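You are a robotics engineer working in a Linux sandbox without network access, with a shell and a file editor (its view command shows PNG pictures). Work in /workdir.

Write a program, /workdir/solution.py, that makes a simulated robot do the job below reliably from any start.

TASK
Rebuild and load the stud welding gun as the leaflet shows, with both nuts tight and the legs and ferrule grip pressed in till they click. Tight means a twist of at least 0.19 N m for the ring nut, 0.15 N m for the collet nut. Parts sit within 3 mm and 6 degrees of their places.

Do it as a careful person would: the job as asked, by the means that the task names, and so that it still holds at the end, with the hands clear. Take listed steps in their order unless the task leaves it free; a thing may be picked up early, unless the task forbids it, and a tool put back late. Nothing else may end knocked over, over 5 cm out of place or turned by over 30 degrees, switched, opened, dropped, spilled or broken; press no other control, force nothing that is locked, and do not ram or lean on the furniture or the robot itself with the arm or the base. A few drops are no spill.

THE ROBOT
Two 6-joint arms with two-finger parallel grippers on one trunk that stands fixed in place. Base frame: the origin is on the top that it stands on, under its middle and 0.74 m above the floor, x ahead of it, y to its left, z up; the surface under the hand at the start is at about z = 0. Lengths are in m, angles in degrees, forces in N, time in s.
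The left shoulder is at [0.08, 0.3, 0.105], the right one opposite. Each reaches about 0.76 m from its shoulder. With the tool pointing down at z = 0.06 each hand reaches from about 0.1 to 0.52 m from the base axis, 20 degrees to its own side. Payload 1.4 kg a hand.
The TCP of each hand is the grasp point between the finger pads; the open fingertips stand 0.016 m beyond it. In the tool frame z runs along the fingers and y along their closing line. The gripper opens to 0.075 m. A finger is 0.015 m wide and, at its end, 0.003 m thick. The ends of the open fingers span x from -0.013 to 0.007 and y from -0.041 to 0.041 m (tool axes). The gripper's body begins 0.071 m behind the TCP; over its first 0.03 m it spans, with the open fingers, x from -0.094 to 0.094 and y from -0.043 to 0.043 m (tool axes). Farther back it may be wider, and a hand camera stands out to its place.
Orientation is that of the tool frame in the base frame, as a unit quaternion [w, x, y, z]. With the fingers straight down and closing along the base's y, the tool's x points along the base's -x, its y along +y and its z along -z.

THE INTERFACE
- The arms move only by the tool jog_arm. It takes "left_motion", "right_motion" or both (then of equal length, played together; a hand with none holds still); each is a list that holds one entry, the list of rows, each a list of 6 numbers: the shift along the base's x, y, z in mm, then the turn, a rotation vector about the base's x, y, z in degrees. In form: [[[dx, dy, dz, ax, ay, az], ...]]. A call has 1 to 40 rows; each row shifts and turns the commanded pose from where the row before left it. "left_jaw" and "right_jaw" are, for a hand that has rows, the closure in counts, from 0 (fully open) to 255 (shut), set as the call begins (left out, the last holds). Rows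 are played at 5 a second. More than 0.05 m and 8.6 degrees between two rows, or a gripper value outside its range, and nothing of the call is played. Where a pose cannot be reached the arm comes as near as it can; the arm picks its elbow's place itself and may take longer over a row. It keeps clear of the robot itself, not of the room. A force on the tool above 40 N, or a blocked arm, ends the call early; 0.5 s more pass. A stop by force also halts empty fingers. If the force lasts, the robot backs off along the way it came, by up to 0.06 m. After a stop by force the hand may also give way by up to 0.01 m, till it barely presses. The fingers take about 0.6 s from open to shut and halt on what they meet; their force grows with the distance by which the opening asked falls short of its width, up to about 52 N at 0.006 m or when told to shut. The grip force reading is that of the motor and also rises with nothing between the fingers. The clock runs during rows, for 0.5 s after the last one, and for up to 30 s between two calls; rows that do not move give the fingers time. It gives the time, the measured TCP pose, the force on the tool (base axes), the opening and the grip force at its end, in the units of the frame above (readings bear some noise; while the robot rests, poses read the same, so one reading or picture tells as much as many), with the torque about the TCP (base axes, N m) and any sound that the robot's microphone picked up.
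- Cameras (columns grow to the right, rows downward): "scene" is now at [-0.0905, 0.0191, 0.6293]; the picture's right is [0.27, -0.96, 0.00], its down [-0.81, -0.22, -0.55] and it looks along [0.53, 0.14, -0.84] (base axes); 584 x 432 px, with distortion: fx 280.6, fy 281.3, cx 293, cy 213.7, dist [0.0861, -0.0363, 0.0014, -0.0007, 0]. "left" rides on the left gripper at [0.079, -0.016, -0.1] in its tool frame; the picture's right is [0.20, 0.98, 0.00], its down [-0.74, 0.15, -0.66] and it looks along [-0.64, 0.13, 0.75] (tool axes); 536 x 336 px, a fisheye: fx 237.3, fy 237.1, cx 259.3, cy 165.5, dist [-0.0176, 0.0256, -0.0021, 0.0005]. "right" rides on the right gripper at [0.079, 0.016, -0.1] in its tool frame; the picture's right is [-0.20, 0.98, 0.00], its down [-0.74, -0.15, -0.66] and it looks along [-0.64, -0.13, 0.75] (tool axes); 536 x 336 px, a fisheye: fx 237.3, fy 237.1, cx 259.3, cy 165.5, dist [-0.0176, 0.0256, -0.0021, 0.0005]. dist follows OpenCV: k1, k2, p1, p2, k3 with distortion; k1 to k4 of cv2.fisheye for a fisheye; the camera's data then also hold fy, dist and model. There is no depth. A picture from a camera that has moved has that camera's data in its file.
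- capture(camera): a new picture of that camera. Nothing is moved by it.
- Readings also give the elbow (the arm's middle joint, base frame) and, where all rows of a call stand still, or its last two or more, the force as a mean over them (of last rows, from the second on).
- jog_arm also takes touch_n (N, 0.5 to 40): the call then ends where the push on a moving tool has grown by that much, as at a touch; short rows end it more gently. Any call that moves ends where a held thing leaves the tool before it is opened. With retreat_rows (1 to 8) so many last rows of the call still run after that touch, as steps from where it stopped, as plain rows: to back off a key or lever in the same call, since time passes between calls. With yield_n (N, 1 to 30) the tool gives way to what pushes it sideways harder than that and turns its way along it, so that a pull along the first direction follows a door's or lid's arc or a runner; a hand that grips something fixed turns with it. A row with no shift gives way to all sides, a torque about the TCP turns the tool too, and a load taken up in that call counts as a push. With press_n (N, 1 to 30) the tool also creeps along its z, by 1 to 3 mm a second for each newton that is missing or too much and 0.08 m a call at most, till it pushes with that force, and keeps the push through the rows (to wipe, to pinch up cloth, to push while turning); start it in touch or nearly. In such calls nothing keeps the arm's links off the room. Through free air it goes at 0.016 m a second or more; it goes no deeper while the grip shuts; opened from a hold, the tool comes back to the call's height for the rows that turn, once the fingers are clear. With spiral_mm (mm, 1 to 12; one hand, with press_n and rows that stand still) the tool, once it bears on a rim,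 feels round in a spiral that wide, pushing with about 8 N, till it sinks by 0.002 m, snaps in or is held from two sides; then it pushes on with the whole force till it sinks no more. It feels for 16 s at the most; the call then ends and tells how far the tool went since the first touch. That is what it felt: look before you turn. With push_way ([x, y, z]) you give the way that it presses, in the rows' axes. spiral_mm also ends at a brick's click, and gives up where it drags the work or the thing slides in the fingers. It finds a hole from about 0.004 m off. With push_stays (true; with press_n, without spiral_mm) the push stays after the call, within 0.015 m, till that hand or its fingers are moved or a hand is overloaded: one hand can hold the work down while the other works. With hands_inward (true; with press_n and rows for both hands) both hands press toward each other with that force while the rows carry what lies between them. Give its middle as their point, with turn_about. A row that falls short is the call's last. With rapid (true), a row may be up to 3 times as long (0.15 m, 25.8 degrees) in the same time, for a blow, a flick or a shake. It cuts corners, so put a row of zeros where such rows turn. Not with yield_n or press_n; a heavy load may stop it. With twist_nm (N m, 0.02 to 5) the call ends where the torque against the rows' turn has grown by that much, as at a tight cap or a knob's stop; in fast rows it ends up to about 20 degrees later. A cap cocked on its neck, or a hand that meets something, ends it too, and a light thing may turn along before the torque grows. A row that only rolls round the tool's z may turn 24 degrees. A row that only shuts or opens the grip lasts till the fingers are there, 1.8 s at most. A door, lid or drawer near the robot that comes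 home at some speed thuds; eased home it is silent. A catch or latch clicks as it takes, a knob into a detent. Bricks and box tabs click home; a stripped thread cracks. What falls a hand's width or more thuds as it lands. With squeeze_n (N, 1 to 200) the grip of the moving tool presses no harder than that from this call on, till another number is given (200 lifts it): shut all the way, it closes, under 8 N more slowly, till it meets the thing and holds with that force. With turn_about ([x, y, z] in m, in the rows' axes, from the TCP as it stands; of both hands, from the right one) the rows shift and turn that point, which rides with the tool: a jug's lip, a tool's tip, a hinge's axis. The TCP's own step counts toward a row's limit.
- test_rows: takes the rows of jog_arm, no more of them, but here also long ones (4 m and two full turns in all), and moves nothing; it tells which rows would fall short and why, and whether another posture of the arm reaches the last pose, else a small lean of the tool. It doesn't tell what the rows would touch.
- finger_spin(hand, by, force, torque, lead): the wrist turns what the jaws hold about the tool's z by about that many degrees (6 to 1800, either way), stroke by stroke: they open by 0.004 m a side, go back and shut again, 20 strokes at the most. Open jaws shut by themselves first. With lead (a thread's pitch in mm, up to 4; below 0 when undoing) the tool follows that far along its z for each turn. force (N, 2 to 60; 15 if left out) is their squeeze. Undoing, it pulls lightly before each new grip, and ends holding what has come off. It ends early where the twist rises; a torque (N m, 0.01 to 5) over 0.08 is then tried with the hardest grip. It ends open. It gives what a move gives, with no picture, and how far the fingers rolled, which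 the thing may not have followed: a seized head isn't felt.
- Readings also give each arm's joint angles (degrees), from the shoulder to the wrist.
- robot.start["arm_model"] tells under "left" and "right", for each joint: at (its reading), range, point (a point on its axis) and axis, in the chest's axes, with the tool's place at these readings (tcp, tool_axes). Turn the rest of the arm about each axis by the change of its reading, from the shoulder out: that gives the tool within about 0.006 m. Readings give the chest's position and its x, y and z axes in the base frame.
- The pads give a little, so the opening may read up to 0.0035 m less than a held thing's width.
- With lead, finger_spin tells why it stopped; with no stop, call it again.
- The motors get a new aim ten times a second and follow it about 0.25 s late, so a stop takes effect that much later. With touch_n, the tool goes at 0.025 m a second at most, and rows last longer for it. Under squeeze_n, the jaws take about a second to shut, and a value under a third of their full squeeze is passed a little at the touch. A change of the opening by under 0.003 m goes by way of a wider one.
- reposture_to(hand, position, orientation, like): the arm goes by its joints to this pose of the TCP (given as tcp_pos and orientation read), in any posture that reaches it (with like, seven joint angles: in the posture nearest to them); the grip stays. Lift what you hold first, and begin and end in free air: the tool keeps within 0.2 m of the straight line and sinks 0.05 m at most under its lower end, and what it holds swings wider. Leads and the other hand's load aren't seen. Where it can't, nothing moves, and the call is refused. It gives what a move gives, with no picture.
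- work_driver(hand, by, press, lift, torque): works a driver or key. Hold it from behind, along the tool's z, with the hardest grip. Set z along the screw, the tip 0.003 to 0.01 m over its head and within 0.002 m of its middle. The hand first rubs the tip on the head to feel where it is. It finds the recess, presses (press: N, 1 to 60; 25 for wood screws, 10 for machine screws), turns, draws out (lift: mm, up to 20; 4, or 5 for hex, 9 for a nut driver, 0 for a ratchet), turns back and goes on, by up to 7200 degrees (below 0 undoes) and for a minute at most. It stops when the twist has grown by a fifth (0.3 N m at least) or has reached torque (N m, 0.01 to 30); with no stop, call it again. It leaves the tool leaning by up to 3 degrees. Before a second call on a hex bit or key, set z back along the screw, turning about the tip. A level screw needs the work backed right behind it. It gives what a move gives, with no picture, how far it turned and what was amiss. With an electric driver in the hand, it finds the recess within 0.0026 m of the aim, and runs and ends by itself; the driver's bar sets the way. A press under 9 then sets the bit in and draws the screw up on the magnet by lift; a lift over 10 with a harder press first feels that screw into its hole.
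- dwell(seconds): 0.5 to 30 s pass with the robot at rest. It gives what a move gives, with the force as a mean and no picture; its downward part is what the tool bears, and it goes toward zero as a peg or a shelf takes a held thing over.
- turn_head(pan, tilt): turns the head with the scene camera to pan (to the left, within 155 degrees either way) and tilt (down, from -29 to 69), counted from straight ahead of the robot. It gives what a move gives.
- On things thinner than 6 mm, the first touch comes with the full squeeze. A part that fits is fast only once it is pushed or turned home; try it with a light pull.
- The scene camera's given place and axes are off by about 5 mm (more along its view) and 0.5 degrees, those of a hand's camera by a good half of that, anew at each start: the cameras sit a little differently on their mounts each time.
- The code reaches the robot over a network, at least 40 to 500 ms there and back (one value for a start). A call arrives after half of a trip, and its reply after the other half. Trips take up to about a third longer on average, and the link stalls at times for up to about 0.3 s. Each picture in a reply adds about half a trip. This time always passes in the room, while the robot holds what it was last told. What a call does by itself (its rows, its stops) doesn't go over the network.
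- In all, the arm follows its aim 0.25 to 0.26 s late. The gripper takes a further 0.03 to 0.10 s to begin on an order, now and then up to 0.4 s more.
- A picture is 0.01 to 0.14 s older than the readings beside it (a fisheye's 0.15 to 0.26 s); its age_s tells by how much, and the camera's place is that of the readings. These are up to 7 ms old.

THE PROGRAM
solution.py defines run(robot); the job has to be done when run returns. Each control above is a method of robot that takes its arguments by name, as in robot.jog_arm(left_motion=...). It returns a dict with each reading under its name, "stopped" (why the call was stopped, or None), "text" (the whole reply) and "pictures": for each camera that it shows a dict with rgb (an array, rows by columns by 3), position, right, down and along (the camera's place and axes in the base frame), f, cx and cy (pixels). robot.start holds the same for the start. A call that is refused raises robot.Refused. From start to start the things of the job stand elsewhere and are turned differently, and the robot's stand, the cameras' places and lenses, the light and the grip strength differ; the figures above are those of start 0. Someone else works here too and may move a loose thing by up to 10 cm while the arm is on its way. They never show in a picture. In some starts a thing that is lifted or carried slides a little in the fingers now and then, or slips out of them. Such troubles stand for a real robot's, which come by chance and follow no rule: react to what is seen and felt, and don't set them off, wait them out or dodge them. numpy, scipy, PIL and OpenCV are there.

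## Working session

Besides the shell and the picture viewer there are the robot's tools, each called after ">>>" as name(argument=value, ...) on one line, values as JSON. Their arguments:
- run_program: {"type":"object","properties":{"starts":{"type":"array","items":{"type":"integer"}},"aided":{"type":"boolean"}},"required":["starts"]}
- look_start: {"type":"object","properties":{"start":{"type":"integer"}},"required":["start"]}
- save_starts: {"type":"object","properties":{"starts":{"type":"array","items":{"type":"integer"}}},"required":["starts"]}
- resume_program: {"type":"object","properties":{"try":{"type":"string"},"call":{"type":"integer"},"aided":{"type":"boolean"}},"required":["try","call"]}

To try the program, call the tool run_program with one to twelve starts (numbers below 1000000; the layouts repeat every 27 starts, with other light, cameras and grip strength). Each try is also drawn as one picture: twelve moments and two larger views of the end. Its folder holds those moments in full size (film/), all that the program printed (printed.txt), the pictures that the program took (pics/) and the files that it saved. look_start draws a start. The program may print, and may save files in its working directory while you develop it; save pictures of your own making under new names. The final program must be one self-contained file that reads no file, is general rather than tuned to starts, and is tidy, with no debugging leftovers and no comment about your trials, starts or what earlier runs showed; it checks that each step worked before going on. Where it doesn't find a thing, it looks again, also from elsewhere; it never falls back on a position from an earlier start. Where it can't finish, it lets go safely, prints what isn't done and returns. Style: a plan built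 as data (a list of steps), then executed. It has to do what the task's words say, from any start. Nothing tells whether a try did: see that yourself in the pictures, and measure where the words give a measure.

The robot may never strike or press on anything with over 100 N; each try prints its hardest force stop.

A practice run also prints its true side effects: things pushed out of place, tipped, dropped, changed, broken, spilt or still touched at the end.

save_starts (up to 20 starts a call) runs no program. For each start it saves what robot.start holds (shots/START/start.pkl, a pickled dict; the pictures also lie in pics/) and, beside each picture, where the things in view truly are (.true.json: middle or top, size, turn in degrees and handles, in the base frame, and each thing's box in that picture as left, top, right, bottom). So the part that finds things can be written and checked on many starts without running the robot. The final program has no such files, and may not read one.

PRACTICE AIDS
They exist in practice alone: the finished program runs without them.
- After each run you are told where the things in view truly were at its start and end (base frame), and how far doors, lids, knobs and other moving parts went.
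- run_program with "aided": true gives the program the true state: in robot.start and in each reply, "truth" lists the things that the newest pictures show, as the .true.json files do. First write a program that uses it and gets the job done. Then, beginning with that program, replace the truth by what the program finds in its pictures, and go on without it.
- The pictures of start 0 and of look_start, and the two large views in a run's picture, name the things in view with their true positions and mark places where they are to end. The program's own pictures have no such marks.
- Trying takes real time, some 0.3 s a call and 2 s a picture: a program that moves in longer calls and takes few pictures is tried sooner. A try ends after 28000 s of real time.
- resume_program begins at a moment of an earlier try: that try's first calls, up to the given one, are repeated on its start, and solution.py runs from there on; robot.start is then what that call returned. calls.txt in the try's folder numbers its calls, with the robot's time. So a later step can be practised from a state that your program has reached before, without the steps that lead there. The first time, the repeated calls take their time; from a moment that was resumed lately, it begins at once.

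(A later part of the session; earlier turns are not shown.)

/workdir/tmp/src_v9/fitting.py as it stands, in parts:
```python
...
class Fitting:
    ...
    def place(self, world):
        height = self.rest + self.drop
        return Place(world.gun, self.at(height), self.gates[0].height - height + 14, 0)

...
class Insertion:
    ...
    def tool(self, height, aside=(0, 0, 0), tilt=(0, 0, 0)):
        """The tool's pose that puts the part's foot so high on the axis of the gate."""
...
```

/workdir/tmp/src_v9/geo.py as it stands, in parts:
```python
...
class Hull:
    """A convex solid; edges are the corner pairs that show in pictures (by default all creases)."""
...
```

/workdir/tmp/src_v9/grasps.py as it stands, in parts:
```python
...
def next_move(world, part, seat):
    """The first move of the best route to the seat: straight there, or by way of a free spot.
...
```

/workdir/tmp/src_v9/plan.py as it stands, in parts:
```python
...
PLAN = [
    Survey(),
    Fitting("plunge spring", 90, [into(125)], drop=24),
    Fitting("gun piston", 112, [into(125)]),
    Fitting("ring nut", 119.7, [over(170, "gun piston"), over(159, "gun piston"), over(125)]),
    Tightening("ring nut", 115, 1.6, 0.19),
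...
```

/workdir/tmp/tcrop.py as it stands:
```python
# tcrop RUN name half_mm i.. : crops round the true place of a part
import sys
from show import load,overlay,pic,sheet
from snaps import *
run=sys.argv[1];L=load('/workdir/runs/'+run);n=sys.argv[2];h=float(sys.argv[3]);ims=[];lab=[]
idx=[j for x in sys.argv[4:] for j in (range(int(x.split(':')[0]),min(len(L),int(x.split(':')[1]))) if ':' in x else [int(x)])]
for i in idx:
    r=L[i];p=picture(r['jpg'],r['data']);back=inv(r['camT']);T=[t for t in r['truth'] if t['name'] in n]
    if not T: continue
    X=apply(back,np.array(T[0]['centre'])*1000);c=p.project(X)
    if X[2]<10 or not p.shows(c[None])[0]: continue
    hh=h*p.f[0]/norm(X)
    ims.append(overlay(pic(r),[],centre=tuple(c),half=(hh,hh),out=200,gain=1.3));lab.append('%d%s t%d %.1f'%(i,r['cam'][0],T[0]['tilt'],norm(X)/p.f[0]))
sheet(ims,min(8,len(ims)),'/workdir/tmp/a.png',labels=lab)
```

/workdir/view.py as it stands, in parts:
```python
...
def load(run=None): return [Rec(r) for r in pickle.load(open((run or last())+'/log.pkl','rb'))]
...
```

>>> run_program(starts=[370,371,372,373,374,375,376,377,378,379,380,381], aided=true)

```text
start 370: the program ran to its end; ended at 1447 s after 664 calls; force stops 0; side effects: none; picture: runs/052_start370/film.png
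truly, at the start (base frame, m): plunge spring middle [0.449, 0.043, 0.011], turned -155.0 degrees; gun piston middle [0.426, 0.259, 0.029], turned -36.0 degrees; dust bellows middle [0.161, 0.218, 0.011], turned -176.0 degrees; stud collet middle [0.295, -0.255, 0.019], turned 4.0 degrees; long weld stud middle [0.38, -0.145, 0.029], turned -90.0 degrees; foot plate middle [0.183, -0.092, 0.006], turned 61.0 degrees; ceramic ferrule middle [0.24, -0.313, 0.008], turned 31.0 degrees; ring nut middle [0.285, 0.269, 0.008], turned -57.0 degrees; collet nut middle [0.333, 0.4, 0.008], turned 55.0 degrees; gun leg middle [0.38, -0.195, 0.063], turned -90.0 degrees; gun leg middle [0.38, -0.245, 0.063], turned -90.0 degrees; ferrule grip middle [0.283, -0.083, 0.01], turned -143.0 degrees; leaflet middle [0.609, 0.332, 0.133], turned -99.0 degrees
truly, at the end (base frame, m): dust bellows middle [0.33, 0.1, 0.142], turned 60.0 degrees; stud collet middle [0.33, 0.1, 0.173], turned 62.0 degrees; foot plate middle [0.329, 0.1, 0.2], turned 90.0 degrees; ceramic ferrule middle [0.329, 0.1, 0.214], turned 126.0 degrees; ring nut middle [0.33, 0.1, 0.123], turned -88.0 degrees; collet nut middle [0.33, 0.1, 0.166], turned -26.0 degrees; gun leg middle [0.33, 0.146, 0.149], turned -50.0 degrees; gun leg middle [0.33, 0.054, 0.149], turned -86.0 degrees; ferrule grip middle [0.329, 0.1, 0.205], turned 162.0 degrees
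 |survey t0 c15 |spring t51 d=114.3 |piston t99
  !! c56 i19 DROP @ travel [424 246  78] t1 true (421,248 z0-58 t0 y-40) d=111.4 END (330,100 z112-170 t0 y-91) |nut t224 d=119.4 |nut t282 1080 0.93 |bellows t414 170:171/170/171 170:171/160 d=132.5 |collet t531 d=153.5 |nut t574 d=160.8 |nut t622 1086 0.39 |stud t777 d=172.5 |leg t831 d=89.0c |leg t895
  !! c425 i125 DROP @ travel [380 -63 171] t1 true (330,146 z90-208 t0 y-50) (379,-65 z9-127 t0 y-61) 114:116/115/103 d=90.9c END (330,146 z90-208 t0 y-50) (330,54 z90-208 t0 y-86) |plate t1056
  !! c506 i150 DROP @ travel [232 -50 120] t2 true (228,-50 z0-11 t0 y71) d=195.1 END (330,100 z195-206 t0 y90) |grip t1180
  !! c560 i168 DROP @ travel [317 -60  95] t4 true (314,-63 z0-20 t0 y-137) d=194.2c END (330,100 z195-215 t0 y162) |ferrule t1316
  !! c619 i188 DROP @ travel [ 354 -311  116] t13 true (349,-404 z0-16 t0 y27) d=206.3 END (329,100 z206-222 t1 y126)
The gun is rebuilt and loaded.
real 1537 s cpu 221 s

start 371: the program ran to its end; ended at 1510 s after 764 calls; force stops 0; side effects: none; picture: runs/052_start371/film.png
truly, at the start (base frame, m): plunge spring middle [0.452, 0.144, 0.011], turned 9.0 degrees; gun piston middle [0.151, 0.248, 0.029], turned 91.0 degrees; dust bellows middle [0.131, 0.432, 0.011], turned -179.0 degrees; stud collet middle [0.152, -0.125, 0.019], turned -96.0 degrees; long weld stud middle [0.38, -0.145, 0.029], turned -90.0 degrees; foot plate middle [0.31, -0.377, 0.006], turned 21.0 degrees; ceramic ferrule middle [0.421, -0.017, 0.008], turned 158.0 degrees; ring nut middle [0.232, 0.397, 0.008], turned -35.0 degrees; collet nut middle [0.34, 0.329, 0.008], turned 177.0 degrees; gun leg middle [0.38, -0.195, 0.063], turned -90.0 degrees; gun leg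 middle [0.38, -0.245, 0.063], turned -90.0 degrees; ferrule grip middle [0.185, -0.27, 0.01], turned -177.0 degrees; leaflet middle [0.505, 0.396, 0.133], turned -99.0 degrees
truly, at the end (base frame, m): dust bellows middle [0.33, 0.1, 0.142], turned 36.0 degrees; stud collet middle [0.33, 0.1, 0.173], turned -1.0 degrees; foot plate middle [0.33, 0.1, 0.2], turned 90.0 degrees; ceramic ferrule middle [0.329, 0.1, 0.214], turned 153.0 degrees; ring nut middle [0.33, 0.1, 0.123], turned -115.0 degrees; collet nut middle [0.33, 0.1, 0.166], turned 95.0 degrees; gun leg middle [0.33, 0.146, 0.149], turned -60.0 degrees; gun leg middle [0.33, 0.054, 0.149], turned 21.0 degrees; ferrule grip middle [0.33, 0.1, 0.205], turned -141.0 degrees; leaflet middle [0.511, 0.397, 0.133], turned -98.0 degrees
 |survey t0 c15 |spring t48 d=115.5 |piston t113
  !! c57 i19 DROP @ travel [202 217 105] t6 true (242,139 z-1-20 t91 y93) [! 83 stopped in row 13 (left hand): the held thing left the tool]
  !! c83 i27 the left arm was stopped @ must [238 110 149] t51 true (44,89 z-1-20 t91 y139) 125:124/125/111 d=109.9 END (330,100 z112-170 t0 y-179) |nut t330 d=119.1 |nut t380 651 no 0.09 1074 0.97 |bellows t505 d=130.5 |collet t559 d=153.3 |nut t605 d=160.3 |nut t645 1085 0.50 |stud t777 d=172.4 |leg t818 SLID [-4  0 -1  0 -2  0] d=87.9c |leg t874
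  !! c448 i129 DROP @ travel [377 -63 167] t2 true (330,146 z90-208 t0 y-60) (299,-16 z0-10 t90 y67) SLID [-1  0  5  0 -1 -1] [! 472 stopped in row 13 (left hand): the held thing left the tool]
  !! c472 i137 the left arm was stopped @ must [271  22  70] t76 true (330,146 z90-208 t0 y-60) (237,-27 z-2-12 t90 y60) d=87.2c END (330,146 z90-208 t0 y-60) (330,54 z90-208 t0 y21) |plate t1054
  !! c534 i155 DROP @ travel [ 293 -373   45] t1 true (297,-375 z0-11 t0 y27) DOWN t0  d=194.2 END (330,101 z195-206 t0 y90) |grip t1190
  !! c612 i179 DROP @ travel [430 -56 272] t17 true (575,-145 z-9-37 t73 y88) DOWN t89  SLID [-2  0  1  1 -8  0] 205:204 d=194.2c END (330,100 z195-215 t0 y-141) |ferrule t1353
  !! c691 i203 DROP @ travel [438  64 279] t16 true (559,-198 z0-16 t0 y130) DOWN t0  d=207.7 END (329,100 z206-222 t0 y153)
The gun is rebuilt and loaded.
real 1699 s cpu 278 s

start 372: the program ran to its end; ended at 806 s after 266 calls; force stops 0; side effects: none; picture: runs/052_start372/film.png
truly, at the start (base frame, m): plunge spring middle [0.231, -0.118, 0.011], turned -104.0 degrees; gun piston middle [0.139, 0.098, 0.029], turned 101.0 degrees; dust bellows middle [0.114, 0.169, 0.011], turned -106.0 degrees; stud collet middle [0.477, -0.272, 0.019], turned 139.0 degrees; long weld stud middle [0.442, -0.117, 0.029], turned -45.0 degrees; foot plate middle [0.304, -0.277, 0.006], turned 157.0 degrees; ceramic ferrule middle [0.341, 0.065, 0.008], turned -24.0 degrees; ring nut middle [0.208, 0.245, 0.008], turned 174.0 degrees; collet nut middle [0.076, 0.035, 0.008], turned 146.0 degrees; gun leg middle [0.477, -0.152, 0.063], turned -45.0 degrees; gun leg middle [0.513, -0.187, 0.063], turned -45.0 degrees; ferrule grip middle [0.207, -0.171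, 0.01], turned 74.0 degrees; leaflet middle [0.265, 0.417, 0.133], turned -42.0 degrees
truly, at the end (base frame, m): dust bellows middle [0.114, 0.169, 0.011], turned -106.0 degrees; stud collet middle [0.477, -0.272, 0.019], turned 139.0 degrees; long weld stud middle [0.442, -0.117, 0.029], turned -45.0 degrees; foot plate middle [0.304, -0.277, 0.006], turned 157.0 degrees; ceramic ferrule middle [0.341, 0.065, 0.008], turned -24.0 degrees; ring nut middle [0.208, 0.245, 0.008], turned 174.0 degrees; collet nut middle [0.075, 0.036, 0.008], turned 146.0 degrees; gun leg middle [0.477, -0.152, 0.063], turned -45.0 degrees; gun leg middle [0.513, -0.187, 0.063], turned -45.0 degrees; ferrule grip middle [0.207, -0.171, 0.01], turned 74.0 degrees; leaflet middle [0.265, 0.417, 0.133], turned -42.0 degrees
 |survey t0 c15 |spring t54 SLID [ -1   0  -2   0 -12   1] [! 29  joint 4 at its end (1 is at the shoulder); short by 0.0]
  !! c30 i11 the right arm was stopped @ must [ 221 -111   50] t11 true (226,-111 z41-64 t1 y-103) DOWN t0  SLID [ -2   1  -1   0 -15  -2] DOWN t0  SLID [ -1   0  -2   0 -12  -3] DOWN t0  d=114.2 |piston t245
  !! c119 i34 has moved @ fetch [135  97  29] t0 true (139,98 z0-58 t0 y101)
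  !! c136 i38 DROP @ travel [138  70 172] t14 true (16,25 z-1-20 t91 y113)
  !! c155 i45 is nowhere to be seen @ do [139  63 173] t0 true (16,25 z-1-20 t91 y113)
  !! c178 i54 has moved @ fetch [ 586 -508   39] t173 true 
  !! c185 i55 has moved @ fetch [ 581 -493   39] t172 true 
  !! c196 i57 is not where it was @ take [ 589 -490   39] t172 true  FLIP 6 t171
  !! c214 i64 is nowhere to be seen @ do [ 589 -487   97] t0 true 
  !! c234 i73 is nowhere to be seen @ do [ 589 -487   97] t0 true 
  !! c249 i79 is nowhere to be seen @ do [ 589 -487   97] t0 true 
  !! c264 i84 is not where it was @ take [  98 -434   10] t95 true 
Not done: fitting the gun piston, fitting the ring nut, tightening the ring nut, fitting the dust bellows, fitting the stud collet, fitting the collet nut, tightening the collet nut, fitting the long weld stud, fitting the first gun leg, fitting the second gun leg, fitting the foot plate, fitting the ferrule grip, fitting the ceramic ferrule.
real 1117 s cpu 299 s

start 373: the program ran to its end; ended at 1508 s after 664 calls; force stops 0; side effects: none; picture: runs/052_start373/film.png
truly, at the start (base frame, m): plunge spring middle [0.201, 0.368, 0.011], turned -153.0 degrees; gun piston middle [0.344, 0.344, 0.029], turned 136.0 degrees; dust bellows middle [0.21, 0.175, 0.011], turned -54.0 degrees; stud collet middle [0.317, -0.297, 0.019], turned 67.0 degrees; long weld stud middle [0.38, -0.145, 0.029], turned -90.0 degrees; foot plate middle [0.125, 0.015, 0.006], turned -56.0 degrees; ceramic ferrule middle [0.199, -0.002, 0.008], turned -106.0 degrees; ring nut middle [0.486, -0.035, 0.008], turned -156.0 degrees; collet nut middle [0.283, 0.301, 0.008], turned 121.0 degrees; gun leg middle [0.38, -0.195, 0.063],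 turned -90.0 degrees; gun leg middle [0.38, -0.245, 0.063], turned -90.0 degrees; ferrule grip middle [0.256, -0.078, 0.01], turned -75.0 degrees; leaflet middle [0.643, 0.436, 0.133], turned -93.0 degrees
truly, at the end (base frame, m): gun piston middle [0.33, 0.1, 0.141], turned 90.0 degrees; dust bellows middle [0.33, 0.1, 0.142], turned 44.0 degrees; stud collet middle [0.33, 0.1, 0.173], turned 56.0 degrees; foot plate middle [0.33, 0.1, 0.2], turned -90.0 degrees; ceramic ferrule middle [0.33, 0.101, 0.214], turned -54.0 degrees; ring nut middle [0.33, 0.1, 0.123], turned -147.0 degrees; collet nut middle [0.33, 0.1, 0.166], turned 20.0 degrees; gun leg middle [0.33, 0.146, 0.149], turned 145.0 degrees; gun leg middle [0.33, 0.054, 0.149], turned -50.0 degrees; ferrule grip middle [0.33, 0.1, 0.205], turned -44.0 degrees
 |survey t0 c15 |spring t50
  !! c18 i8 has moved @ fetch [156 349  11] t0 true (152,342 z0-22 t0 y-143) d=114.4 |piston t124
  !! c59 i20 DROP @ travel [366 326  87] t2 true (409,264 z-1-20 t91 y-50) 125:126/116 d=111.9 seat [-0.1  0.1 -1.6  0.3  0. ] END (330,100 z112-170 t0 y92) |nut t270 d=118.7 |nut t324 1076 0.88 |bellows t457 d=131.4 |collet t511 d=153.5 |nut t560 d=160.3 |nut t612 1086 0.68 |stud t758 SLID [-2  0  4 -1 13  2] SLID [ 5  1 -2  0 -3  3] d=172.7 |leg t809
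  !! c385 i113 DROP @ travel [ 425 -138  161] t3 true (366,-109 z18-32 t90 y-113) (380,-245 z4-122 t0 y-90)
  !! c396 i117 no arm can bring to its place @ fetch [ 365 -171    5] t89 true (366,-109 z18-32 t90 y-113) (380,-245 z4-122 t0 y-90)
  !! c405 i119 is nowhere to be seen @ do [ 366 -113   64] t0 true (366,-109 z18-32 t90 y-113) (380,-245 z4-122 t0 y-90) 114:114/104 d=88.3c END (330,146 z90-208 t0 y145) (380,-245 z4-122 t0 y-90) |leg t1040 d=88.9c |plate t1097
  !! c498 i149 DROP @ travel [224  64 154] t2 true (217,61 z0-11 t0 y-69) d=194.5 END (330,100 z195-206 t0 y-90) |grip t1218
  !! c553 i167 DROP @ travel [265  60 265] t8 true (282,-122 z0-20 t0 y-101) 205:205/196 d=194.9c END (330,100 z195-215 t0 y-44) |ferrule t1363
  !! c619 i187 DROP @ travel [283  57 221] t4 true (212,46 z-2-19 t90 y-85) SLID [ -3   1   0  -3 -10 -12] d=208.6 END (330,101 z206-222 t180 y-54)
The gun is rebuilt and loaded.
real 1701 s cpu 303 s

start 374: the program ran to its end; ended at 2044 s after 829 calls; force stops 0; side effects: none; picture: runs/052_start374/film.png
truly, at the start (base frame, m): plunge spring middle [0.216, 0.12, 0.011], turned -43.0 degrees; gun piston middle [0.402, 0.468, 0.029], turned 138.0 degrees; dust bellows middle [0.263, 0.338, 0.011], turned 4.0 degrees; stud collet middle [0.292, 0.217, 0.019], turned 167.0 degrees; long weld stud middle [0.38, -0.145, 0.029], turned -90.0 degrees; foot plate middle [0.148, -0.116, 0.006], turned 113.0 degrees; ceramic ferrule middle [0.426, 0.005, 0.008], turned -157.0 degrees; ring nut middle [0.201, 0.361, 0.008], turned 81.0 degrees; collet nut middle [0.432, 0.286, 0.008], turned -43.0 degrees; gun leg middle [0.38, -0.195, 0.063], turned -90.0 degrees; gun leg middle [0.38, -0.245, 0.063], turned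 -90.0 degrees; ferrule grip middle [0.431, 0.141, 0.01], turned -84.0 degrees; leaflet middle [0.597, 0.431, 0.133], turned -91.0 degrees
truly, at the end (base frame, m): dust bellows middle [0.33, 0.1, 0.142], turned -56.0 degrees; long weld stud middle [0.33, 0.1, 0.198], turned 36.0 degrees; foot plate middle [0.33, 0.099, 0.2], turned 90.0 degrees; ceramic ferrule middle [0.237, 0.268, 0.008], turned 73.0 degrees; ring nut middle [0.33, 0.1, 0.123], turned 142.0 degrees; collet nut middle [0.33, 0.1, 0.166], turned -106.0 degrees; gun leg middle [0.33, 0.146, 0.149], turned 71.0 degrees; gun leg middle [0.33, 0.054, 0.149], turned -50.0 degrees; ferrule grip middle [0.33, 0.099, 0.205], turned -167.0 degrees
 |survey t0 c15 |spring t53 d=114.7 |piston t107
  !! c56 i19 DROP @ travel [419 127 193] t12 true (447,347 z-1-20 t91 y-70) d=111.6 END (330,100 z112-170 t0 y-90) |nut t232 d=118.5 |nut t294 1083 0.85 |bellows t424/161 d=130.9 |collet t495 d=154.1 |nut t542 d=160.6 |nut t599 1091 0.54 |stud t763
  !! c359 i99 DROP @ travel [404 -33 164] t1 true (424,-19 z-1-9 t90 y-39) DOWN t89 /175 d=171.5 END (330,100 z173-223 t0 y35) |leg t972
  !! c452 i130 DROP @ travel [ 425 -142  160] t5 true (494,-39 z-2-12 t90 y-154) (380,-245 z4-122 t0 y-90)/98 d=86.8c [! 501 stopped in row 1 (right hand): the held thing left the tool] END (330,146 z90-208 t0 y71) (380,-245 z4-122 t0 y-90) |leg t1130 d=89.6c |plate t1187 208:208 d=194.7 |grip t1244
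  !! c586 i170 DROP @ travel [511 128 309] t23 true (543,133 z0-20 t0 y-166) d=194.7c END (330,100 z195-215 t0 y-167) |ferrule t1369
  !! c643 i189 DROP @ travel [446  11 157] t10 true (540,-70 z-3-20 t90 y-133)
  !! c650 i191 is nowhere to be seen @ do [446  10 157] t0 true (540,-70 z-3-20 t90 y-133)
  !! c664 i196 has moved @ fetch [536 -69   4] t85 true (540,-70 z-3-20 t90 y-133)
  !! c677 i200 no arm can bring to its place @ fetch [539 -69   7] t110 true (540,-70 z-3-20 t90 y-133)
  !! c691 i205 has moved @ fetch [534 -68  10] t100 true (540,-70 z-3-20 t90 y-133) DOWN t89 
  !! c722 i212 has moved @ fetch [228 270  10] t93 true (233,268 z-3-20 t90 y-45)
  !! c746 i220 is not seen in the fingers @ hold [231 274  48] t73 true (237,270 z36-59 t93 y-38) DOWN t89 
  !! c762 i223 has moved @ fetch [233 -58   7] t73 true (239,-61 z-3-20 t90 y-45) SLID [ 3  1  1 -2 11  6] SLID [-6  0 -1 -1  6  1] 223:223/222
  !! c801 i235 the left arm cannot reach that far @ glide [325 102 248] t0 true (329,99 z237-259 t93 y-169)
  !! c818 i240 is not seen in the fingers @ hold [325 102 244] t0 true (329,100 z233-256 t91 y-167)
Not done: fitting the ceramic ferrule.
real 1988 s cpu 394 s

start 375: the program ran to its end; ended at 1610 s after 644 calls; force stops 0; side effects: sg leg0 was dropped, not set down; sg piston was dropped, not set down; picture: runs/052_start375/film.png
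truly, at the start (base frame, m): plunge spring middle [0.163, 0.465, 0.011], turned -82.0 degrees; gun piston middle [0.101, 0.092, 0.029], turned -24.0 degrees; dust bellows middle [0.299, 0.228, 0.011], turned 101.0 degrees; stud collet middle [0.196, 0.084, 0.019], turned -172.0 degrees; long weld stud middle [0.33, -0.145, 0.029], turned -90.0 degrees; foot plate middle [0.306, -0.033, 0.006], turned 33.0 degrees; ceramic ferrule middle [0.333, -0.319, 0.008], turned 156.0 degrees; ring nut middle [0.211, 0.305, 0.008], turned -150.0 degrees; collet nut middle [0.43, 0.133, 0.008], turned -179.0 degrees; gun leg middle [0.33, -0.195, 0.063], turned -90.0 degrees; gun leg middle [0.33, -0.245, 0.063], turned -90.0 degrees; ferrule grip middle [0.225, -0.158, 0.01], turned -114.0 degrees; leaflet middle [0.56, 0.383, 0.133], turned -95.0 degrees
truly, at the end (base frame, m): dust bellows middle [0.28, 0.1, 0.142], turned 91.0 degrees; stud collet middle [0.279, 0.1, 0.173], turned 131.0 degrees; long weld stud middle [0.279, 0.1, 0.198], turned -17.0 degrees; foot plate middle [0.306, -0.033, 0.006], turned 33.0 degrees; ceramic ferrule middle [0.333, -0.319, 0.008], turned 156.0 degrees; ring nut middle [0.28, 0.1, 0.123], turned -117.0 degrees; collet nut middle [0.28, 0.1, 0.166], turned -90.0 degrees; gun leg middle [0.626, 0.111, 0.005], turned -167.0 degrees; gun leg middle [0.33, -0.245, 0.063], turned -90.0 degrees; ferrule grip middle [0.225, -0.158, 0.01], turned -114.0 degrees; leaflet middle [0.56, 0.383, 0.133], turned -95.0 degrees
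 |survey t0 c29 |spring t77 d=114.5 |piston t119
  !! c69 i26 DROP @ travel [292  47 264] t13 true (369,-26 z-2-31 t102 y-57)
  !! c84 i33 is nowhere to be seen @ do [297  53 265] t0 true (369,-26 z-2-31 t102 y-57) d=109.4 END (280,100 z112-170 t0 y179) |nut t321
  !! c147 i56 has moved @ fetch [230 309   8] t0 true (266,300 z0-16 t0 y-154)
  !! c154 i57 has moved @ fetch [302 302   8] t0 true (305,296 z0-16 t0 y-157) d=118.8 |nut t413 1082 0.59 |bellows t543 d=130.9 |collet t586 d=153.3 |nut t624 d=160.8 |nut t667 1093 0.61 |stud t802
  !! c412 i122 DROP @ travel [333 -35 160] t1 true (360,-53 z-2-10 t90 y-111) d=170.4 END (279,100 z173-223 t0 y-17) |leg t914
  !! c473 i142 DROP @ travel [427  96 347] t26 true (614,109 z-1-11 t90 y7) (330,-245 z4-122 t0 y-90) FLIP 3 t94
  !! c500 i149 the hand does not get down to the first gun leg @ fetch [615 115   7] t92 true (614,109 z-1-11 t90 y7) (330,-245 z4-122 t0 y-90)
  !! c520 i152 the hand does not get down to the first gun leg @ fetch [617 122   6] t92 true (625,110 z-1-11 t90 y-168) (330,-245 z4-122 t0 y-90)
  !! c537 i157 the left arm cannot reach that far @ glide [620 118   7] t92 true (625,110 z-1-11 t90 y-168) (330,-245 z4-122 t0 y-90)
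  !! c545 i158 has moved @ fetch [633 123   0] t93 true (625,110 z-1-11 t90 y-168) (330,-245 z4-122 t0 y-90)
  !! c549 i158 no arm can bring to its place @ fetch [633 123   0] t93 true (625,110 z-1-11 t90 y-168) (330,-245 z4-122 t0 y-90)
  !! c574 i165 the right arm cannot reach that far @ settle [623 109   5] t91 true (625,110 z-1-11 t90 y-168) (330,-245 z4-122 t0 y-90)
  !! c594 i168 the hand does not get down to the first gun leg @ fetch [623 119   4] t91 true (619,109 z-1-11 t90 y-167) (330,-245 z4-122 t0 y-90)
  !! c616 i171 the hand does not get down to the first gun leg @ fetch [614 112   4] t91 true (608,107 z0-10 t90 y13) (330,-245 z4-122 t0 y-90)
  !! c642 i178 is not between the fingers @ close_on [610 115   3] t91 true (626,111 z-2-12 t90 y-167) (330,-245 z4-122 t0 y-90)
Not done: fitting the first gun leg, fitting the second gun leg, fitting the foot plate, fitting the ferrule grip, fitting the ceramic ferrule.
real 2158 s cpu 745 s

start 376: the program ran to its end; ended at 702 s after 228 calls; force stops 0; side effects: none; picture: runs/052_start376/film.png
truly, at the start (base frame, m): plunge spring middle [0.178, 0.034, 0.011], turned -83.0 degrees; gun piston middle [0.331, 0.173, 0.029], turned 167.0 degrees; dust bellows middle [0.339, 0.432, 0.011], turned -79.0 degrees; stud collet middle [0.42, -0.212, 0.019], turned 170.0 degrees; long weld stud middle [0.33, -0.195, 0.029], turned -90.0 degrees; foot plate middle [0.185, -0.226, 0.006], turned -39.0 degrees; ceramic ferrule middle [0.004, -0.188, 0.008], turned -159.0 degrees; ring nut middle [0.393, 0.088, 0.008], turned 114.0 degrees; collet nut middle [0.279, 0.237, 0.008], turned 22.0 degrees; gun leg middle [0.33, -0.245, 0.063], turned -90.0 degrees; gun leg middle [0.33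, -0.295, 0.063], turned -90.0 degrees; ferrule grip middle [0.403, -0.016, 0.01], turned 1.0 degrees; leaflet middle [0.483, 0.388, 0.133], turned -91.0 degrees
truly, at the end (base frame, m): gun piston middle [0.28, 0.05, 0.141], turned -88.0 degrees; dust bellows middle [0.339, 0.432, 0.011], turned -79.0 degrees; stud collet middle [0.42, -0.212, 0.019], turned 170.0 degrees; long weld stud middle [0.33, -0.195, 0.029], turned -90.0 degrees; foot plate middle [0.185, -0.226, 0.006], turned -39.0 degrees; ceramic ferrule middle [0.004, -0.188, 0.008], turned -159.0 degrees; ring nut middle [0.427, 0.035, 0.008], turned 108.0 degrees; collet nut middle [0.279, 0.237, 0.008], turned 22.0 degrees; gun leg middle [0.33, -0.245, 0.063], turned -90.0 degrees; gun leg middle [0.33, -0.295, 0.063], turned -90.0 degrees; ferrule grip middle [0.403, -0.016, 0.01], turned 1.0 degrees; leaflet middle [0.483, 0.388, 0.133], turned -91.0 degrees
 |survey t0 c15 |spring t48 d=114.8 |piston t98
  !! c56 i19 DROP @ travel [396  60 187] t14 true (543,38 z-1-20 t92 y158) d=111.4 END (280,50 z112-170 t0 y-88) |nut t223
  !! c101 i34 is not where it was @ take [400  85   8] t0 true (427,35 z0-16 t0 y108)
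  !! c104 i35 no arm can bring to its place @ fetch [432  33   8] t0 true (427,35 z0-16 t0 y108)
  !! c116 i39 no arm can bring to its place @ fetch [433  32   8] t0 true (427,35 z0-16 t0 y108) [! 121  row 15: the arm would meet the other arm; short by 0.00]
  !! c144 i51 no arm can bring to its place @ fetch [433  32   8] t0 true (427,35 z0-16 t0 y108)
  !! c157 i56 no arm can bring to its place @ fetch [432  33   8] t0 true (427,35 z0-16 t0 y108)
  !! c179 i66 is nowhere to be seen @ do [432  33   8] t0 true (427,35 z0-16 t0 y108)
  !! c191 i70 no arm can bring to its place @ fetch [414  23  23] t75 true (427,35 z0-16 t0 y108)
  !! c202 i74 no arm can bring to its place @ fetch [432  33   7] t0 true (427,35 z0-16 t0 y108)
  !! c214 i78 no arm can bring to its place @ fetch [416  31  24] t85 true (427,35 z0-16 t0 y108)
  !! c226 i82 no arm can bring to its place @ fetch [55  1 29] t89 true (427,35 z0-16 t0 y108)
Not done: fitting the ring nut, tightening the ring nut, fitting the dust bellows, fitting the stud collet, fitting the collet nut, tightening the collet nut, fitting the long weld stud, fitting the first gun leg, fitting the second gun leg, fitting the foot plate, fitting the ferrule grip, fitting the ceramic ferrule.
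real 998 s cpu 255 s

start 377: the program ran to its end; ended at 603 s after 229 calls; force stops 0; side effects: none; picture: runs/052_start377/film.png
truly, at the start (base frame, m): plunge spring middle [0.181, 0.065, 0.011], turned 152.0 degrees; gun piston middle [0.238, 0.173, 0.029], turned 44.0 degrees; dust bellows middle [0.416, -0.004, 0.011], turned -46.0 degrees; stud collet middle [0.385, -0.286, 0.019], turned -150.0 degrees; long weld stud middle [0.33, -0.195, 0.029], turned -90.0 degrees; foot plate middle [0.229, -0.136, 0.006], turned -169.0 degrees; ceramic ferrule middle [0.434, -0.281, 0.008], turned -108.0 degrees; ring nut middle [0.398, 0.24, 0.008], turned 140.0 degrees; collet nut middle [0.131, 0.108, 0.008], turned -40.0 degrees; gun leg middle [0.33, -0.245, 0.063], turned -90.0 degrees; gun leg middle [0.33, -0.295, 0.063], turned -90.0 degrees; ferrule grip middle [0.142, -0.016, 0.01], turned -170.0 degrees; leaflet middle [0.584, 0.326, 0.133], turned -97.0 degrees
truly, at the end (base frame, m): gun piston middle [0.683, 0.007, 0.01], turned 95.0 degrees; dust bellows middle [0.416, -0.004, 0.011], turned -46.0 degrees; stud collet middle [0.385, -0.286, 0.019], turned -150.0 degrees; long weld stud middle [0.33, -0.195, 0.029], turned -90.0 degrees; foot plate middle [0.229, -0.136, 0.006], turned -169.0 degrees; ceramic ferrule middle [0.434, -0.281, 0.008], turned -108.0 degrees; ring nut middle [0.398, 0.24, 0.008], turned 140.0 degrees; collet nut middle [0.131, 0.108, 0.008], turned -40.0 degrees; gun leg middle [0.33, -0.245, 0.063], turned -90.0 degrees; gun leg middle [0.33, -0.295, 0.063], turned -90.0 degrees; ferrule grip middle [0.142, -0.016, 0.01], turned -170.0 degrees; leaflet middle [0.584, 0.326, 0.133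], turned -97.0 degrees
 |survey t0 c16 |spring t50 d=114.4 |piston t100
  !! c58 i20 DROP @ travel [360  56 202] t14 true (683,7 z-1-20 t92 y95)
  !! c79 i30 is nowhere to be seen @ do [367  53 203] t0 true (683,7 z-1-20 t92 y95)
  !! c96 i37 is nowhere to be seen @ do [367  53 203] t0 true (683,7 z-1-20 t92 y95)
  !! c118 i46 is not where it was @ take [ 389 -286   29] t4 true (683,7 z-1-20 t92 y95)
  !! c139 i55 is nowhere to be seen @ do [ 391 -286   29] t0 true (683,7 z-1-20 t92 y95)
  !! c162 i65 is nowhere to be seen @ do [ 391 -286   29] t0 true (683,7 z-1-20 t92 y95)
  !! c183 i74 is nowhere to be seen @ do [ 391 -286   29] t0 true (683,7 z-1-20 t92 y95)
  !! c196 i79 is nowhere to be seen @ do [ 391 -286   29] t0 true (683,7 z-1-20 t92 y95)
  !! c212 i86 is nowhere to be seen @ do [ 391 -286   29] t0 true (683,7 z-1-20 t92 y95)
  !! c227 i91 is not where it was @ take [ 148 -587   27] t5 true (683,7 z-1-20 t92 y95)
Not done: fitting the gun piston, fitting the ring nut, tightening the ring nut, fitting the dust bellows, fitting the stud collet, fitting the collet nut, tightening the collet nut, fitting the long weld stud, fitting the first gun leg, fitting the second gun leg, fitting the foot plate, fitting the ferrule grip, fitting the ceramic ferrule.
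real 736 s cpu 142 s

start 378: the program ran to its end; ended at 1479 s after 759 calls; force stops 0; side effects: none; picture: runs/052_start378/film.png
truly, at the start (base frame, m): plunge spring middle [0.274, 0.303, 0.011], turned -62.0 degrees; gun piston middle [0.202, 0.465, 0.029], turned -114.0 degrees; dust bellows middle [0.445, 0.298, 0.011], turned -103.0 degrees; stud collet middle [0.171, 0.168, 0.019], turned 14.0 degrees; long weld stud middle [0.33, -0.095, 0.029], turned -90.0 degrees; foot plate middle [0.358, 0.032, 0.006], turned 22.0 degrees; ceramic ferrule middle [0.177, -0.135, 0.008], turned -148.0 degrees; ring nut middle [0.316, 0.484, 0.008], turned -40.0 degrees; collet nut middle [0.417, 0.228, 0.008], turned -96.0 degrees; gun leg middle [0.33, -0.145, 0.063], turned -90.0 degrees; gun leg middle [0.33, -0.195, 0.063], turned -90.0 degrees; ferrule grip middle [0.41, -0.078, 0.01], turned -79.0 degrees; leaflet middle [0.587, 0.433, 0.133], turned -87.0 degrees
truly, at the end (base frame, m): gun piston middle [0.28, 0.15, 0.141], turned -1.0 degrees; dust bellows middle [0.28, 0.15, 0.142], turned -176.0 degrees; stud collet middle [0.28, 0.149, 0.173], turned 66.0 degrees; long weld stud middle [0.28, 0.149, 0.198], turned -116.0 degrees; foot plate middle [0.28, 0.15, 0.2], turned -90.0 degrees; ceramic ferrule middle [0.28, 0.15, 0.214], turned -131.0 degrees; ring nut middle [0.28, 0.15, 0.123], turned -139.0 degrees; collet nut middle [0.28, 0.15, 0.166], turned -127.0 degrees; gun leg middle [0.28, 0.196, 0.149], turned -50.0 degrees; gun leg middle [0.28, 0.104, 0.149], turned 50.0 degrees; ferrule grip middle [0.28, 0.15, 0.205], turned 65.0 degrees; leaflet middle [0.587, 0.433, 0.133], turned -87.0 degrees
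 |survey t0 c15 |spring t51 d=113.1 |piston t93
  !! c53 i19 DROP @ travel [245 445  84] t1 true (202,459 z-1-20 t92 y-110) d=110.2 END (280,150 z112-170 t0 y-1) |nut t235 d=118.7 |nut t286 1079 0.49 |bellows t410 d=131.1 |collet t458 d=153.6 |nut t498 179:179/178/179 d=160.6 |nut t572 1089 0.46 |stud t714
  !! c383 i107 DROP @ travel [383  39 178] t2 true (395,1 z-1-9 t90 y-159) SLID [ 0  0 -3  0  9  0] SLID [-5 -2 -2  2 -4 15] DOWN t89  SLID [-4  0 -2  1  1  1] d=170.1 END (280,149 z173-223 t0 y-116) |leg t869 114:114/107 d=88.6c |leg t935
  !! c509 i145 DROP @ travel [342 -51 164] t1 true (280,196 z90-208 t0 y-50) (317,-113 z19-31 t90 y-18) FLIP 11 t98
  !! c531 i153 is nowhere to be seen @ do [342 -50 165] t0 true (280,196 z90-208 t0 y-50) (317,-113 z19-31 t90 y-18) d=87.4c END (280,196 z90-208 t0 y-50) (280,104 z90-208 t0 y50) |plate t1154 d=194.6 |grip t1210
  !! c628 i185 DROP @ travel [503  35 265] t24 true (582,-172 z-8-35 t73 y-142) 205:205/194 d=194.0c END (280,149 z195-215 t0 y65) |ferrule t1347
  !! c700 i208 DROP @ travel [ 202 -143   63] t1 true (202,-144 z0-16 t0 y-152)/209 d=208.6 END (280,150 z206-222 t0 y-131)
The gun is rebuilt and loaded.
real 1649 s cpu 262 s

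start 379: the program ran to its end; ended at 1397 s after 719 calls; force stops 0; side effects: none; picture: runs/052_start379/film.png
truly, at the start (base frame, m): plunge spring middle [0.352, 0.196, 0.011], turned -159.0 degrees; gun piston middle [0.43, 0.287, 0.029], turned -28.0 degrees; dust bellows middle [0.241, 0.336, 0.011], turned 68.0 degrees; stud collet middle [0.418, 0.124, 0.019], turned 62.0 degrees; long weld stud middle [0.38, -0.245, 0.029], turned -90.0 degrees; foot plate middle [0.155, -0.067, 0.006], turned -107.0 degrees; ceramic ferrule middle [0.522, -0.233, 0.008], turned 116.0 degrees; ring nut middle [0.158, 0.154, 0.008], turned 108.0 degrees; collet nut middle [0.224, 0.183, 0.008], turned -36.0 degrees; gun leg middle [0.38, -0.295, 0.063], turned -90.0 degrees; gun leg middle [0.38, -0.345, 0.063], turned -90.0 degrees; ferrule grip middle [0.293, -0.1, 0.01], turned -161.0 degrees; leaflet middle [0.606, 0.314, 0.133], turned -76.0 degrees
truly, at the end (base frame, m): dust bellows middle [0.33, 0.0, 0.142], turned 98.0 degrees; stud collet middle [0.33, 0.0, 0.173], turned 92.0 degrees; foot plate middle [0.33, -0.001, 0.2], turned -90.0 degrees; ceramic ferrule middle [0.33, -0.001, 0.214], turned -171.0 degrees; ring nut middle [0.33, 0.0, 0.123], turned 63.0 degrees; collet nut middle [0.331, 0.0, 0.166], turned -126.0 degrees; gun leg middle [0.33, 0.046, 0.149], turned -30.0 degrees; gun leg middle [0.33, -0.046, 0.149], turned 125.0 degrees; ferrule grip middle [0.33, -0.001, 0.205], turned -122.0 degrees; leaflet middle [0.61, 0.316, 0.133], turned -75.0 degrees
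 |survey t0 c15 |spring t50
  !! c18 i8 has moved @ fetch [327 246  11] t0 true (322,249 z0-22 t0 y-156) SLID [ 3  0  0  0 10  0] d=115.4 |piston t113
  !! c61 i20 DROP @ travel [473 133 148] t9 true (519,119 z-1-20 t91 y178) DOWN t90  125:124 d=110.9 END (330,0 z112-170 t0 y-1) |nut t267 d=118.6 |nut t326 1096 0.76 |bellows t468 d=131.0 |collet t515 d=153.6 |nut t554 179:179/168 d=160.1 |nut t615 1099 0.56 |stud t769 d=172.6 |leg t814 114:115/105 d=90.1c |leg t877
  !! c461 i130 DROP @ travel [ 369 -144  199] t5 true (330,46 z90-208 t0 y-30) (305,-152 z-2-12 t90 y-81) SLID [1 0 4 0 2 0] 114:116/101 d=90.1c END (330,46 z90-208 t0 y-30) (330,-46 z90-208 t0 y125) |plate t1014
  !! c531 i151 DROP @ travel [226 -54 222] t9 true (207,-64 z0-11 t0 y-128) d=194.1 END (330,0 z195-206 t0 y-90) |grip t1127
  !! c584 i169 DROP @ travel [ 322 -109  207] t3 true (235,-245 z0-20 t0 y147) d=193.7c END (329,0 z195-215 t1 y-122) |ferrule t1241
  !! c642 i187 DROP @ travel [ 509 -228   57] t1 true (513,-224 z0-16 t0 y119) 214.5:214/214/213 214.5:214/207 d=208.0 END (330,-1 z206-222 t0 y-171)
The gun is rebuilt and loaded.
real 1533 s cpu 213 s

start 380: the program ran to its end; ended at 1489 s after 691 calls; force stops 0; side effects: none; picture: runs/052_start380/film.png
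truly, at the start (base frame, m): plunge spring middle [0.215, 0.133, 0.011], turned 40.0 degrees; gun piston middle [0.524, 0.086, 0.029], turned -78.0 degrees; dust bellows middle [0.237, -0.08, 0.011], turned 41.0 degrees; stud collet middle [0.336, 0.087, 0.019], turned 54.0 degrees; long weld stud middle [0.38, -0.245, 0.029], turned -90.0 degrees; foot plate middle [0.286, -0.2, 0.006], turned 107.0 degrees; ceramic ferrule middle [0.424, -0.169, 0.008], turned 51.0 degrees; ring nut middle [0.249, 0.261, 0.008], turned -166.0 degrees; collet nut middle [0.148, 0.232, 0.008], turned 2.0 degrees; gun leg middle [0.38, -0.295, 0.063], turned -90.0 degrees; gun leg middle [0.38, -0.345, 0.063], turned -90.0 degrees; ferrule grip middle [0.357, -0.455, 0.01], turned 87.0 degrees; leaflet middle [0.478, 0.379, 0.133], turned -102.0 degrees
truly, at the end (base frame, m): gun piston middle [0.33, 0.0, 0.141], turned 88.0 degrees; dust bellows middle [0.33, 0.0, 0.142], turned 82.0 degrees; stud collet middle [0.33, 0.0, 0.173], turned 127.0 degrees; foot plate middle [0.33, 0.0, 0.2], turned 90.0 degrees; ceramic ferrule middle [0.33, 0.0, 0.214], turned 170.0 degrees; ring nut middle [0.33, 0.0, 0.123], turned 144.0 degrees; collet nut middle [0.33, 0.0, 0.166], turned -59.0 degrees; gun leg middle [0.33, 0.046, 0.149], turned -30.0 degrees; gun leg middle [0.33, -0.046, 0.149], turned -13.0 degrees; ferrule grip middle [0.33, 0.0, 0.205], turned -172.0 degrees; leaflet middle [0.478, 0.379, 0.133], turned -102.0 degrees
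 |survey t0 c15 |spring t52 d=112.2 |piston t103
  !! c55 i19 DROP @ travel [464  39 136] t7 true (560,53 z-1-20 t92 y93) DOWN t90  125:124/110 d=110.4 END (330,0 z112-170 t0 y89) |nut t293 d=118.1 |nut t349 134 no 0.07 969 no 0.11 1083 0.67 |bellows t501 d=130.7 |collet t550 d=153.5 |nut t598 d=159.9 |nut t665 1085 0.64 |stud t818
  !! c394 i107 DROP @ travel [354 -60 252] t6 true (329,-212 z-2-10 t90 y-115)
  !! c409 i114 is nowhere to be seen @ do [356 -59 253] t0 true (329,-212 z-2-10 t90 y-115) d=172.1 END (329,0 z173-223 t180 y35) |leg t989 114:115 d=89.8c |leg t1047
  !! c502 i144 DROP @ travel [ 393 -243  147] t2 true (330,46 z90-208 t0 y-30) (394,-251 z20-138 t0 y-74) d=87.5c END (330,46 z90-208 t0 y-30) (330,-46 z90-208 t0 y-13) |plate t1196 d=194.2 |grip t1255
  !! c591 i174 DROP @ travel [ 442 -253  149] t2 true (447,-262 z0-20 t0 y118) d=193.9c END (330,0 z195-215 t0 y-172) |ferrule t1368
  !! c646 i192 DROP @ travel [384 -61 206] t4 true (545,-67 z0-16 t180 y121) d=207.9 END (330,0 z206-222 t180 y170)
The gun is rebuilt and loaded.
real 1602 s cpu 258 s

start 381: the program ran to its end; ended at 1521 s after 737 calls; force stops 0; side effects: none; picture: runs/052_start381/film.png
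truly, at the start (base frame, m): plunge spring middle [0.463, 0.045, 0.011], turned 107.0 degrees; gun piston middle [0.593, 0.364, 0.029], turned -173.0 degrees; dust bellows middle [0.549, 0.317, 0.011], turned -129.0 degrees; stud collet middle [0.279, -0.129, 0.019], turned 175.0 degrees; long weld stud middle [0.237, -0.018, 0.029], turned -135.0 degrees; foot plate middle [0.209, 0.312, 0.006], turned -114.0 degrees; ceramic ferrule middle [0.27, -0.087, 0.008], turned 47.0 degrees; ring nut middle [0.361, 0.447, 0.008], turned -47.0 degrees; collet nut middle [0.513, 0.375, 0.008], turned 142.0 degrees; gun leg middle [0.202, -0.053, 0.063], turned -135.0 degrees; gun leg middle [0.166, -0.088, 0.063], turned -135.0 degrees; ferrule grip middle [0.37, 0.291, 0.01], turned -117.0 degrees; leaflet middle [0.766, 0.198, 0.133], turned -154.0 degrees
truly, at the end (base frame, m): dust bellows middle [0.375, 0.191, 0.142], turned 166.0 degrees; stud collet middle [0.375, 0.191, 0.173], turned -129.0 degrees; foot plate middle [0.374, 0.191, 0.2], turned -135.0 degrees; ceramic ferrule middle [0.374, 0.191, 0.214], turned 88.0 degrees; ring nut middle [0.375, 0.191, 0.123], turned -112.0 degrees; collet nut middle [0.375, 0.191, 0.166], turned 96.0 degrees; gun leg middle [0.407, 0.223, 0.149], turned -65.0 degrees; gun leg middle [0.342, 0.158, 0.149], turned -135.0 degrees; ferrule grip middle [0.374, 0.191, 0.205], turned -20.0 degrees
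 |survey t0 c15 |spring t47 d=114.2 |piston t93
  !! c60 i19 DROP @ travel [556 256 194] t14 true (576,247 z-1-20 t92 y174)
  !! c70 i23 is nowhere to be seen @ do [564 255 195] t0 true (576,247 z-1-20 t92 y174)
  !! c84 i28 has moved @ fetch [583 245   7] t92 true (576,247 z-1-20 t92 y174)
  !! c97 i32 no arm can bring to its place @ fetch [583 244   9] t91 true (576,247 z-1-20 t92 y174) SLID [-6  1 -3 -1 -7 -3] d=110.1 seat [ 0.3 -0.6  1.8 -0.6 -0.8] END (375,191 z112-170 t0 y-47) |nut t328 d=118.9 |nut t385 1080 0.60 |bellows t531 d=130.9 |collet t578 d=154.0 |nut t620 d=161.0 |nut t661 1084 0.47 |stud t805 d=172.4 |leg t851 d=89.1c |leg t901
  !! c467 i132 DROP @ travel [375  67 197] t10 true (407,223 z90-208 t0 y-65) (321,110 z-2-12 t90 y-132) FLIP 9 t91
  !! c481 i137 has moved @ fetch [325 110   7] t91 true (407,223 z90-208 t0 y-65) (321,110 z-2-12 t90 y-132) d=86.2c END (407,223 z90-208 t0 y-65) (342,158 z90-208 t0 y-135) |plate t1076
  !! c533 i151 DROP @ travel [219 195  84] t7 true (217,199 z0-11 t0 y-179) DOWN t0  d=194.5 END (374,191 z195-206 t0 y-135) |grip t1254
  !! c618 i175 DROP @ travel [451 287 180] t9 true (632,321 z-9-37 t73 y-91) 205:205 d=195.1c END (374,191 z195-215 t0 y-21) |ferrule t1360
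  !! c675 i194 DROP @ travel [346 136 258] t5 true (125,-39 z-2-19 t90 y-43) SLID [ -3   1   2  -4 -10 -12] DOWN t90  SLID [  0   0   1   0 -10   1] d=207.9 seat [-0.  -0.7 -3.2  0.   1.6] END (374,191 z206-222 t179 y88)
The gun is rebuilt and loaded.
real 1662 s cpu 274 s
```

```bash
cd /workdir && cat > tmp/q2.py <<'EOF'
from ends import *
from show import load
L=load('/workdir/runs/052_start376');last=None
for i,r in enumerate(L[:40]):
    t=[t for t in r['truth'] if t['name']=='ring nut']
    if t and t[0]['centre']!=last: last=t[0]['centre'];print(i,r['tag'],r['cam'],last)
print([ (i,r['tag']) for i,r in enumerate(L[:40]) if i and L[i-1]['tag']!=r['tag']])
EOF
./py tmp/q2.py; rm -f tmp/a.png; ./py tmp/tcrop.py 052_start376 "ring nut" 110 30:52
```

```text
0  scene [0.393, 0.088, 0.008]
34 ring nut left [0.427, 0.035, 0.008]
[(3, 'survey'), (8, 'plunge spring'), (16, 'gun piston'), (34, 'ring nut')]
```

View /workdir/tmp/a.png

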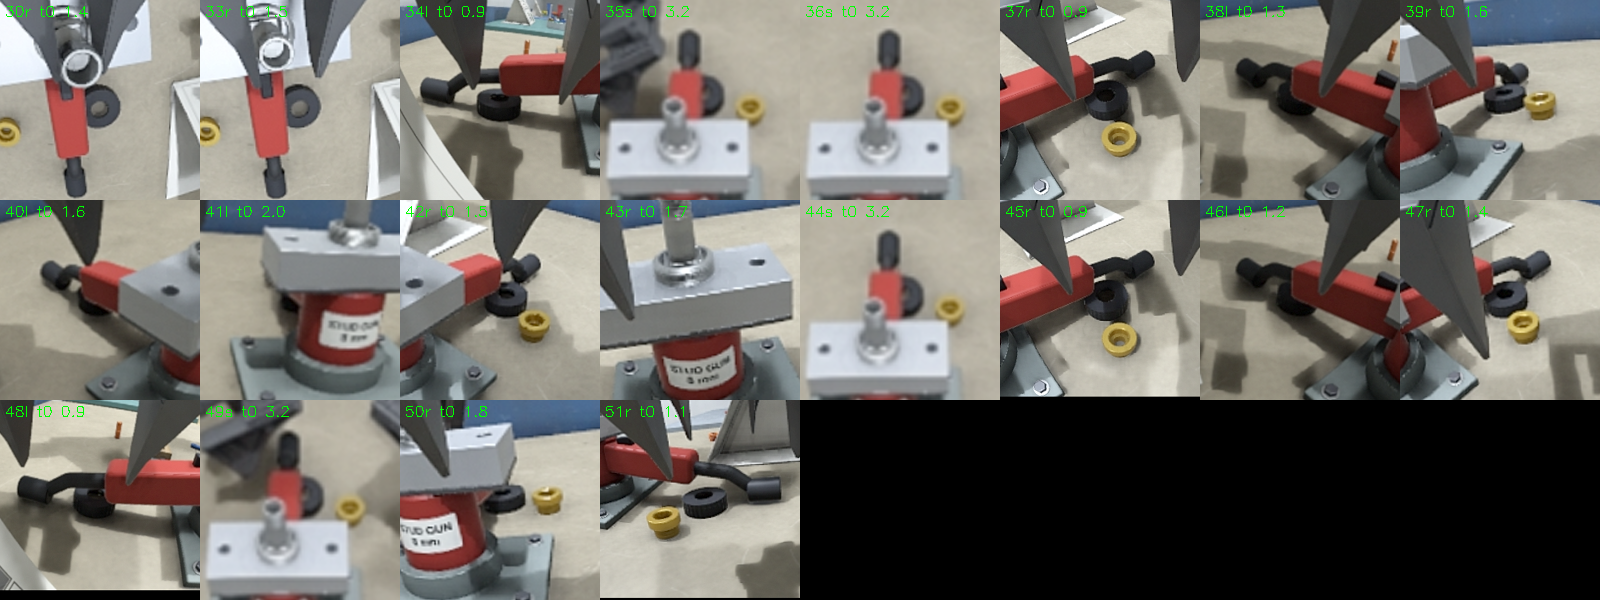

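```bash
cd /workdir && cat > tmp/q2.py <<'EOF'
from snaps import *
import plan,time
np.set_printoptions(precision=1,suppress=True,linewidth=170)
w=pickle.load(open('/workdir/runs/052_start376/trouble116.pkl','rb'));w.tried=[]
part=w.parts['ring nut'];step=plan.PLAN[3];print(part.position,w.gun.pose)
def t(label):
    t0=time.time()
    try: m=next_move(w,part,step.place(w));print(label,m.cost,m.arm.side,m.tool[:3,2],m.place.frame,time.time()-t0)
    except Trouble as e: print(label,e,time.time()-t0)
t('as is')
w.parts['ferrule grip'].found=False;t('no grip')
w.parts['ferrule grip'].found=True
w.gun.shape=w.gun.shape[:-1]+[Hull([(x, y, z) for y in (-7, 7) for x, z in ((137, 36), (137, 50), (165,30),(185, 8), (185, 24))], []),box((180,231),(-13,13),(0,28),[])];t('thin cable')
w.parts['ferrule grip'].found=False;t('both')
EOF
./py tmp/q2.py; grep -n "class Body" -A32 src/belief.py
```

```text
[432.9  31.8  -0. ] [[  1.   -0.    0.  286.4]
 [  0.    1.   -0.   47.6]
 [ -0.    0.    1.    0.9]
 [  0.    0.    0.    1. ]]
as is no arm can bring the ring nut to its place 4.456338405609131
no grip no arm can bring the ring nut to its place 4.550418853759766
thin cable 92.17692745275608 right [ 0.   0.8 -0.6] <sight.Body object at 0x7fccc5faf350> 4.563856363296509
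both 92.17692745275608 right [ 0.   0.8 -0.6] <sight.Body object at 0x7fccc5faf350> 4.642929553985596
```

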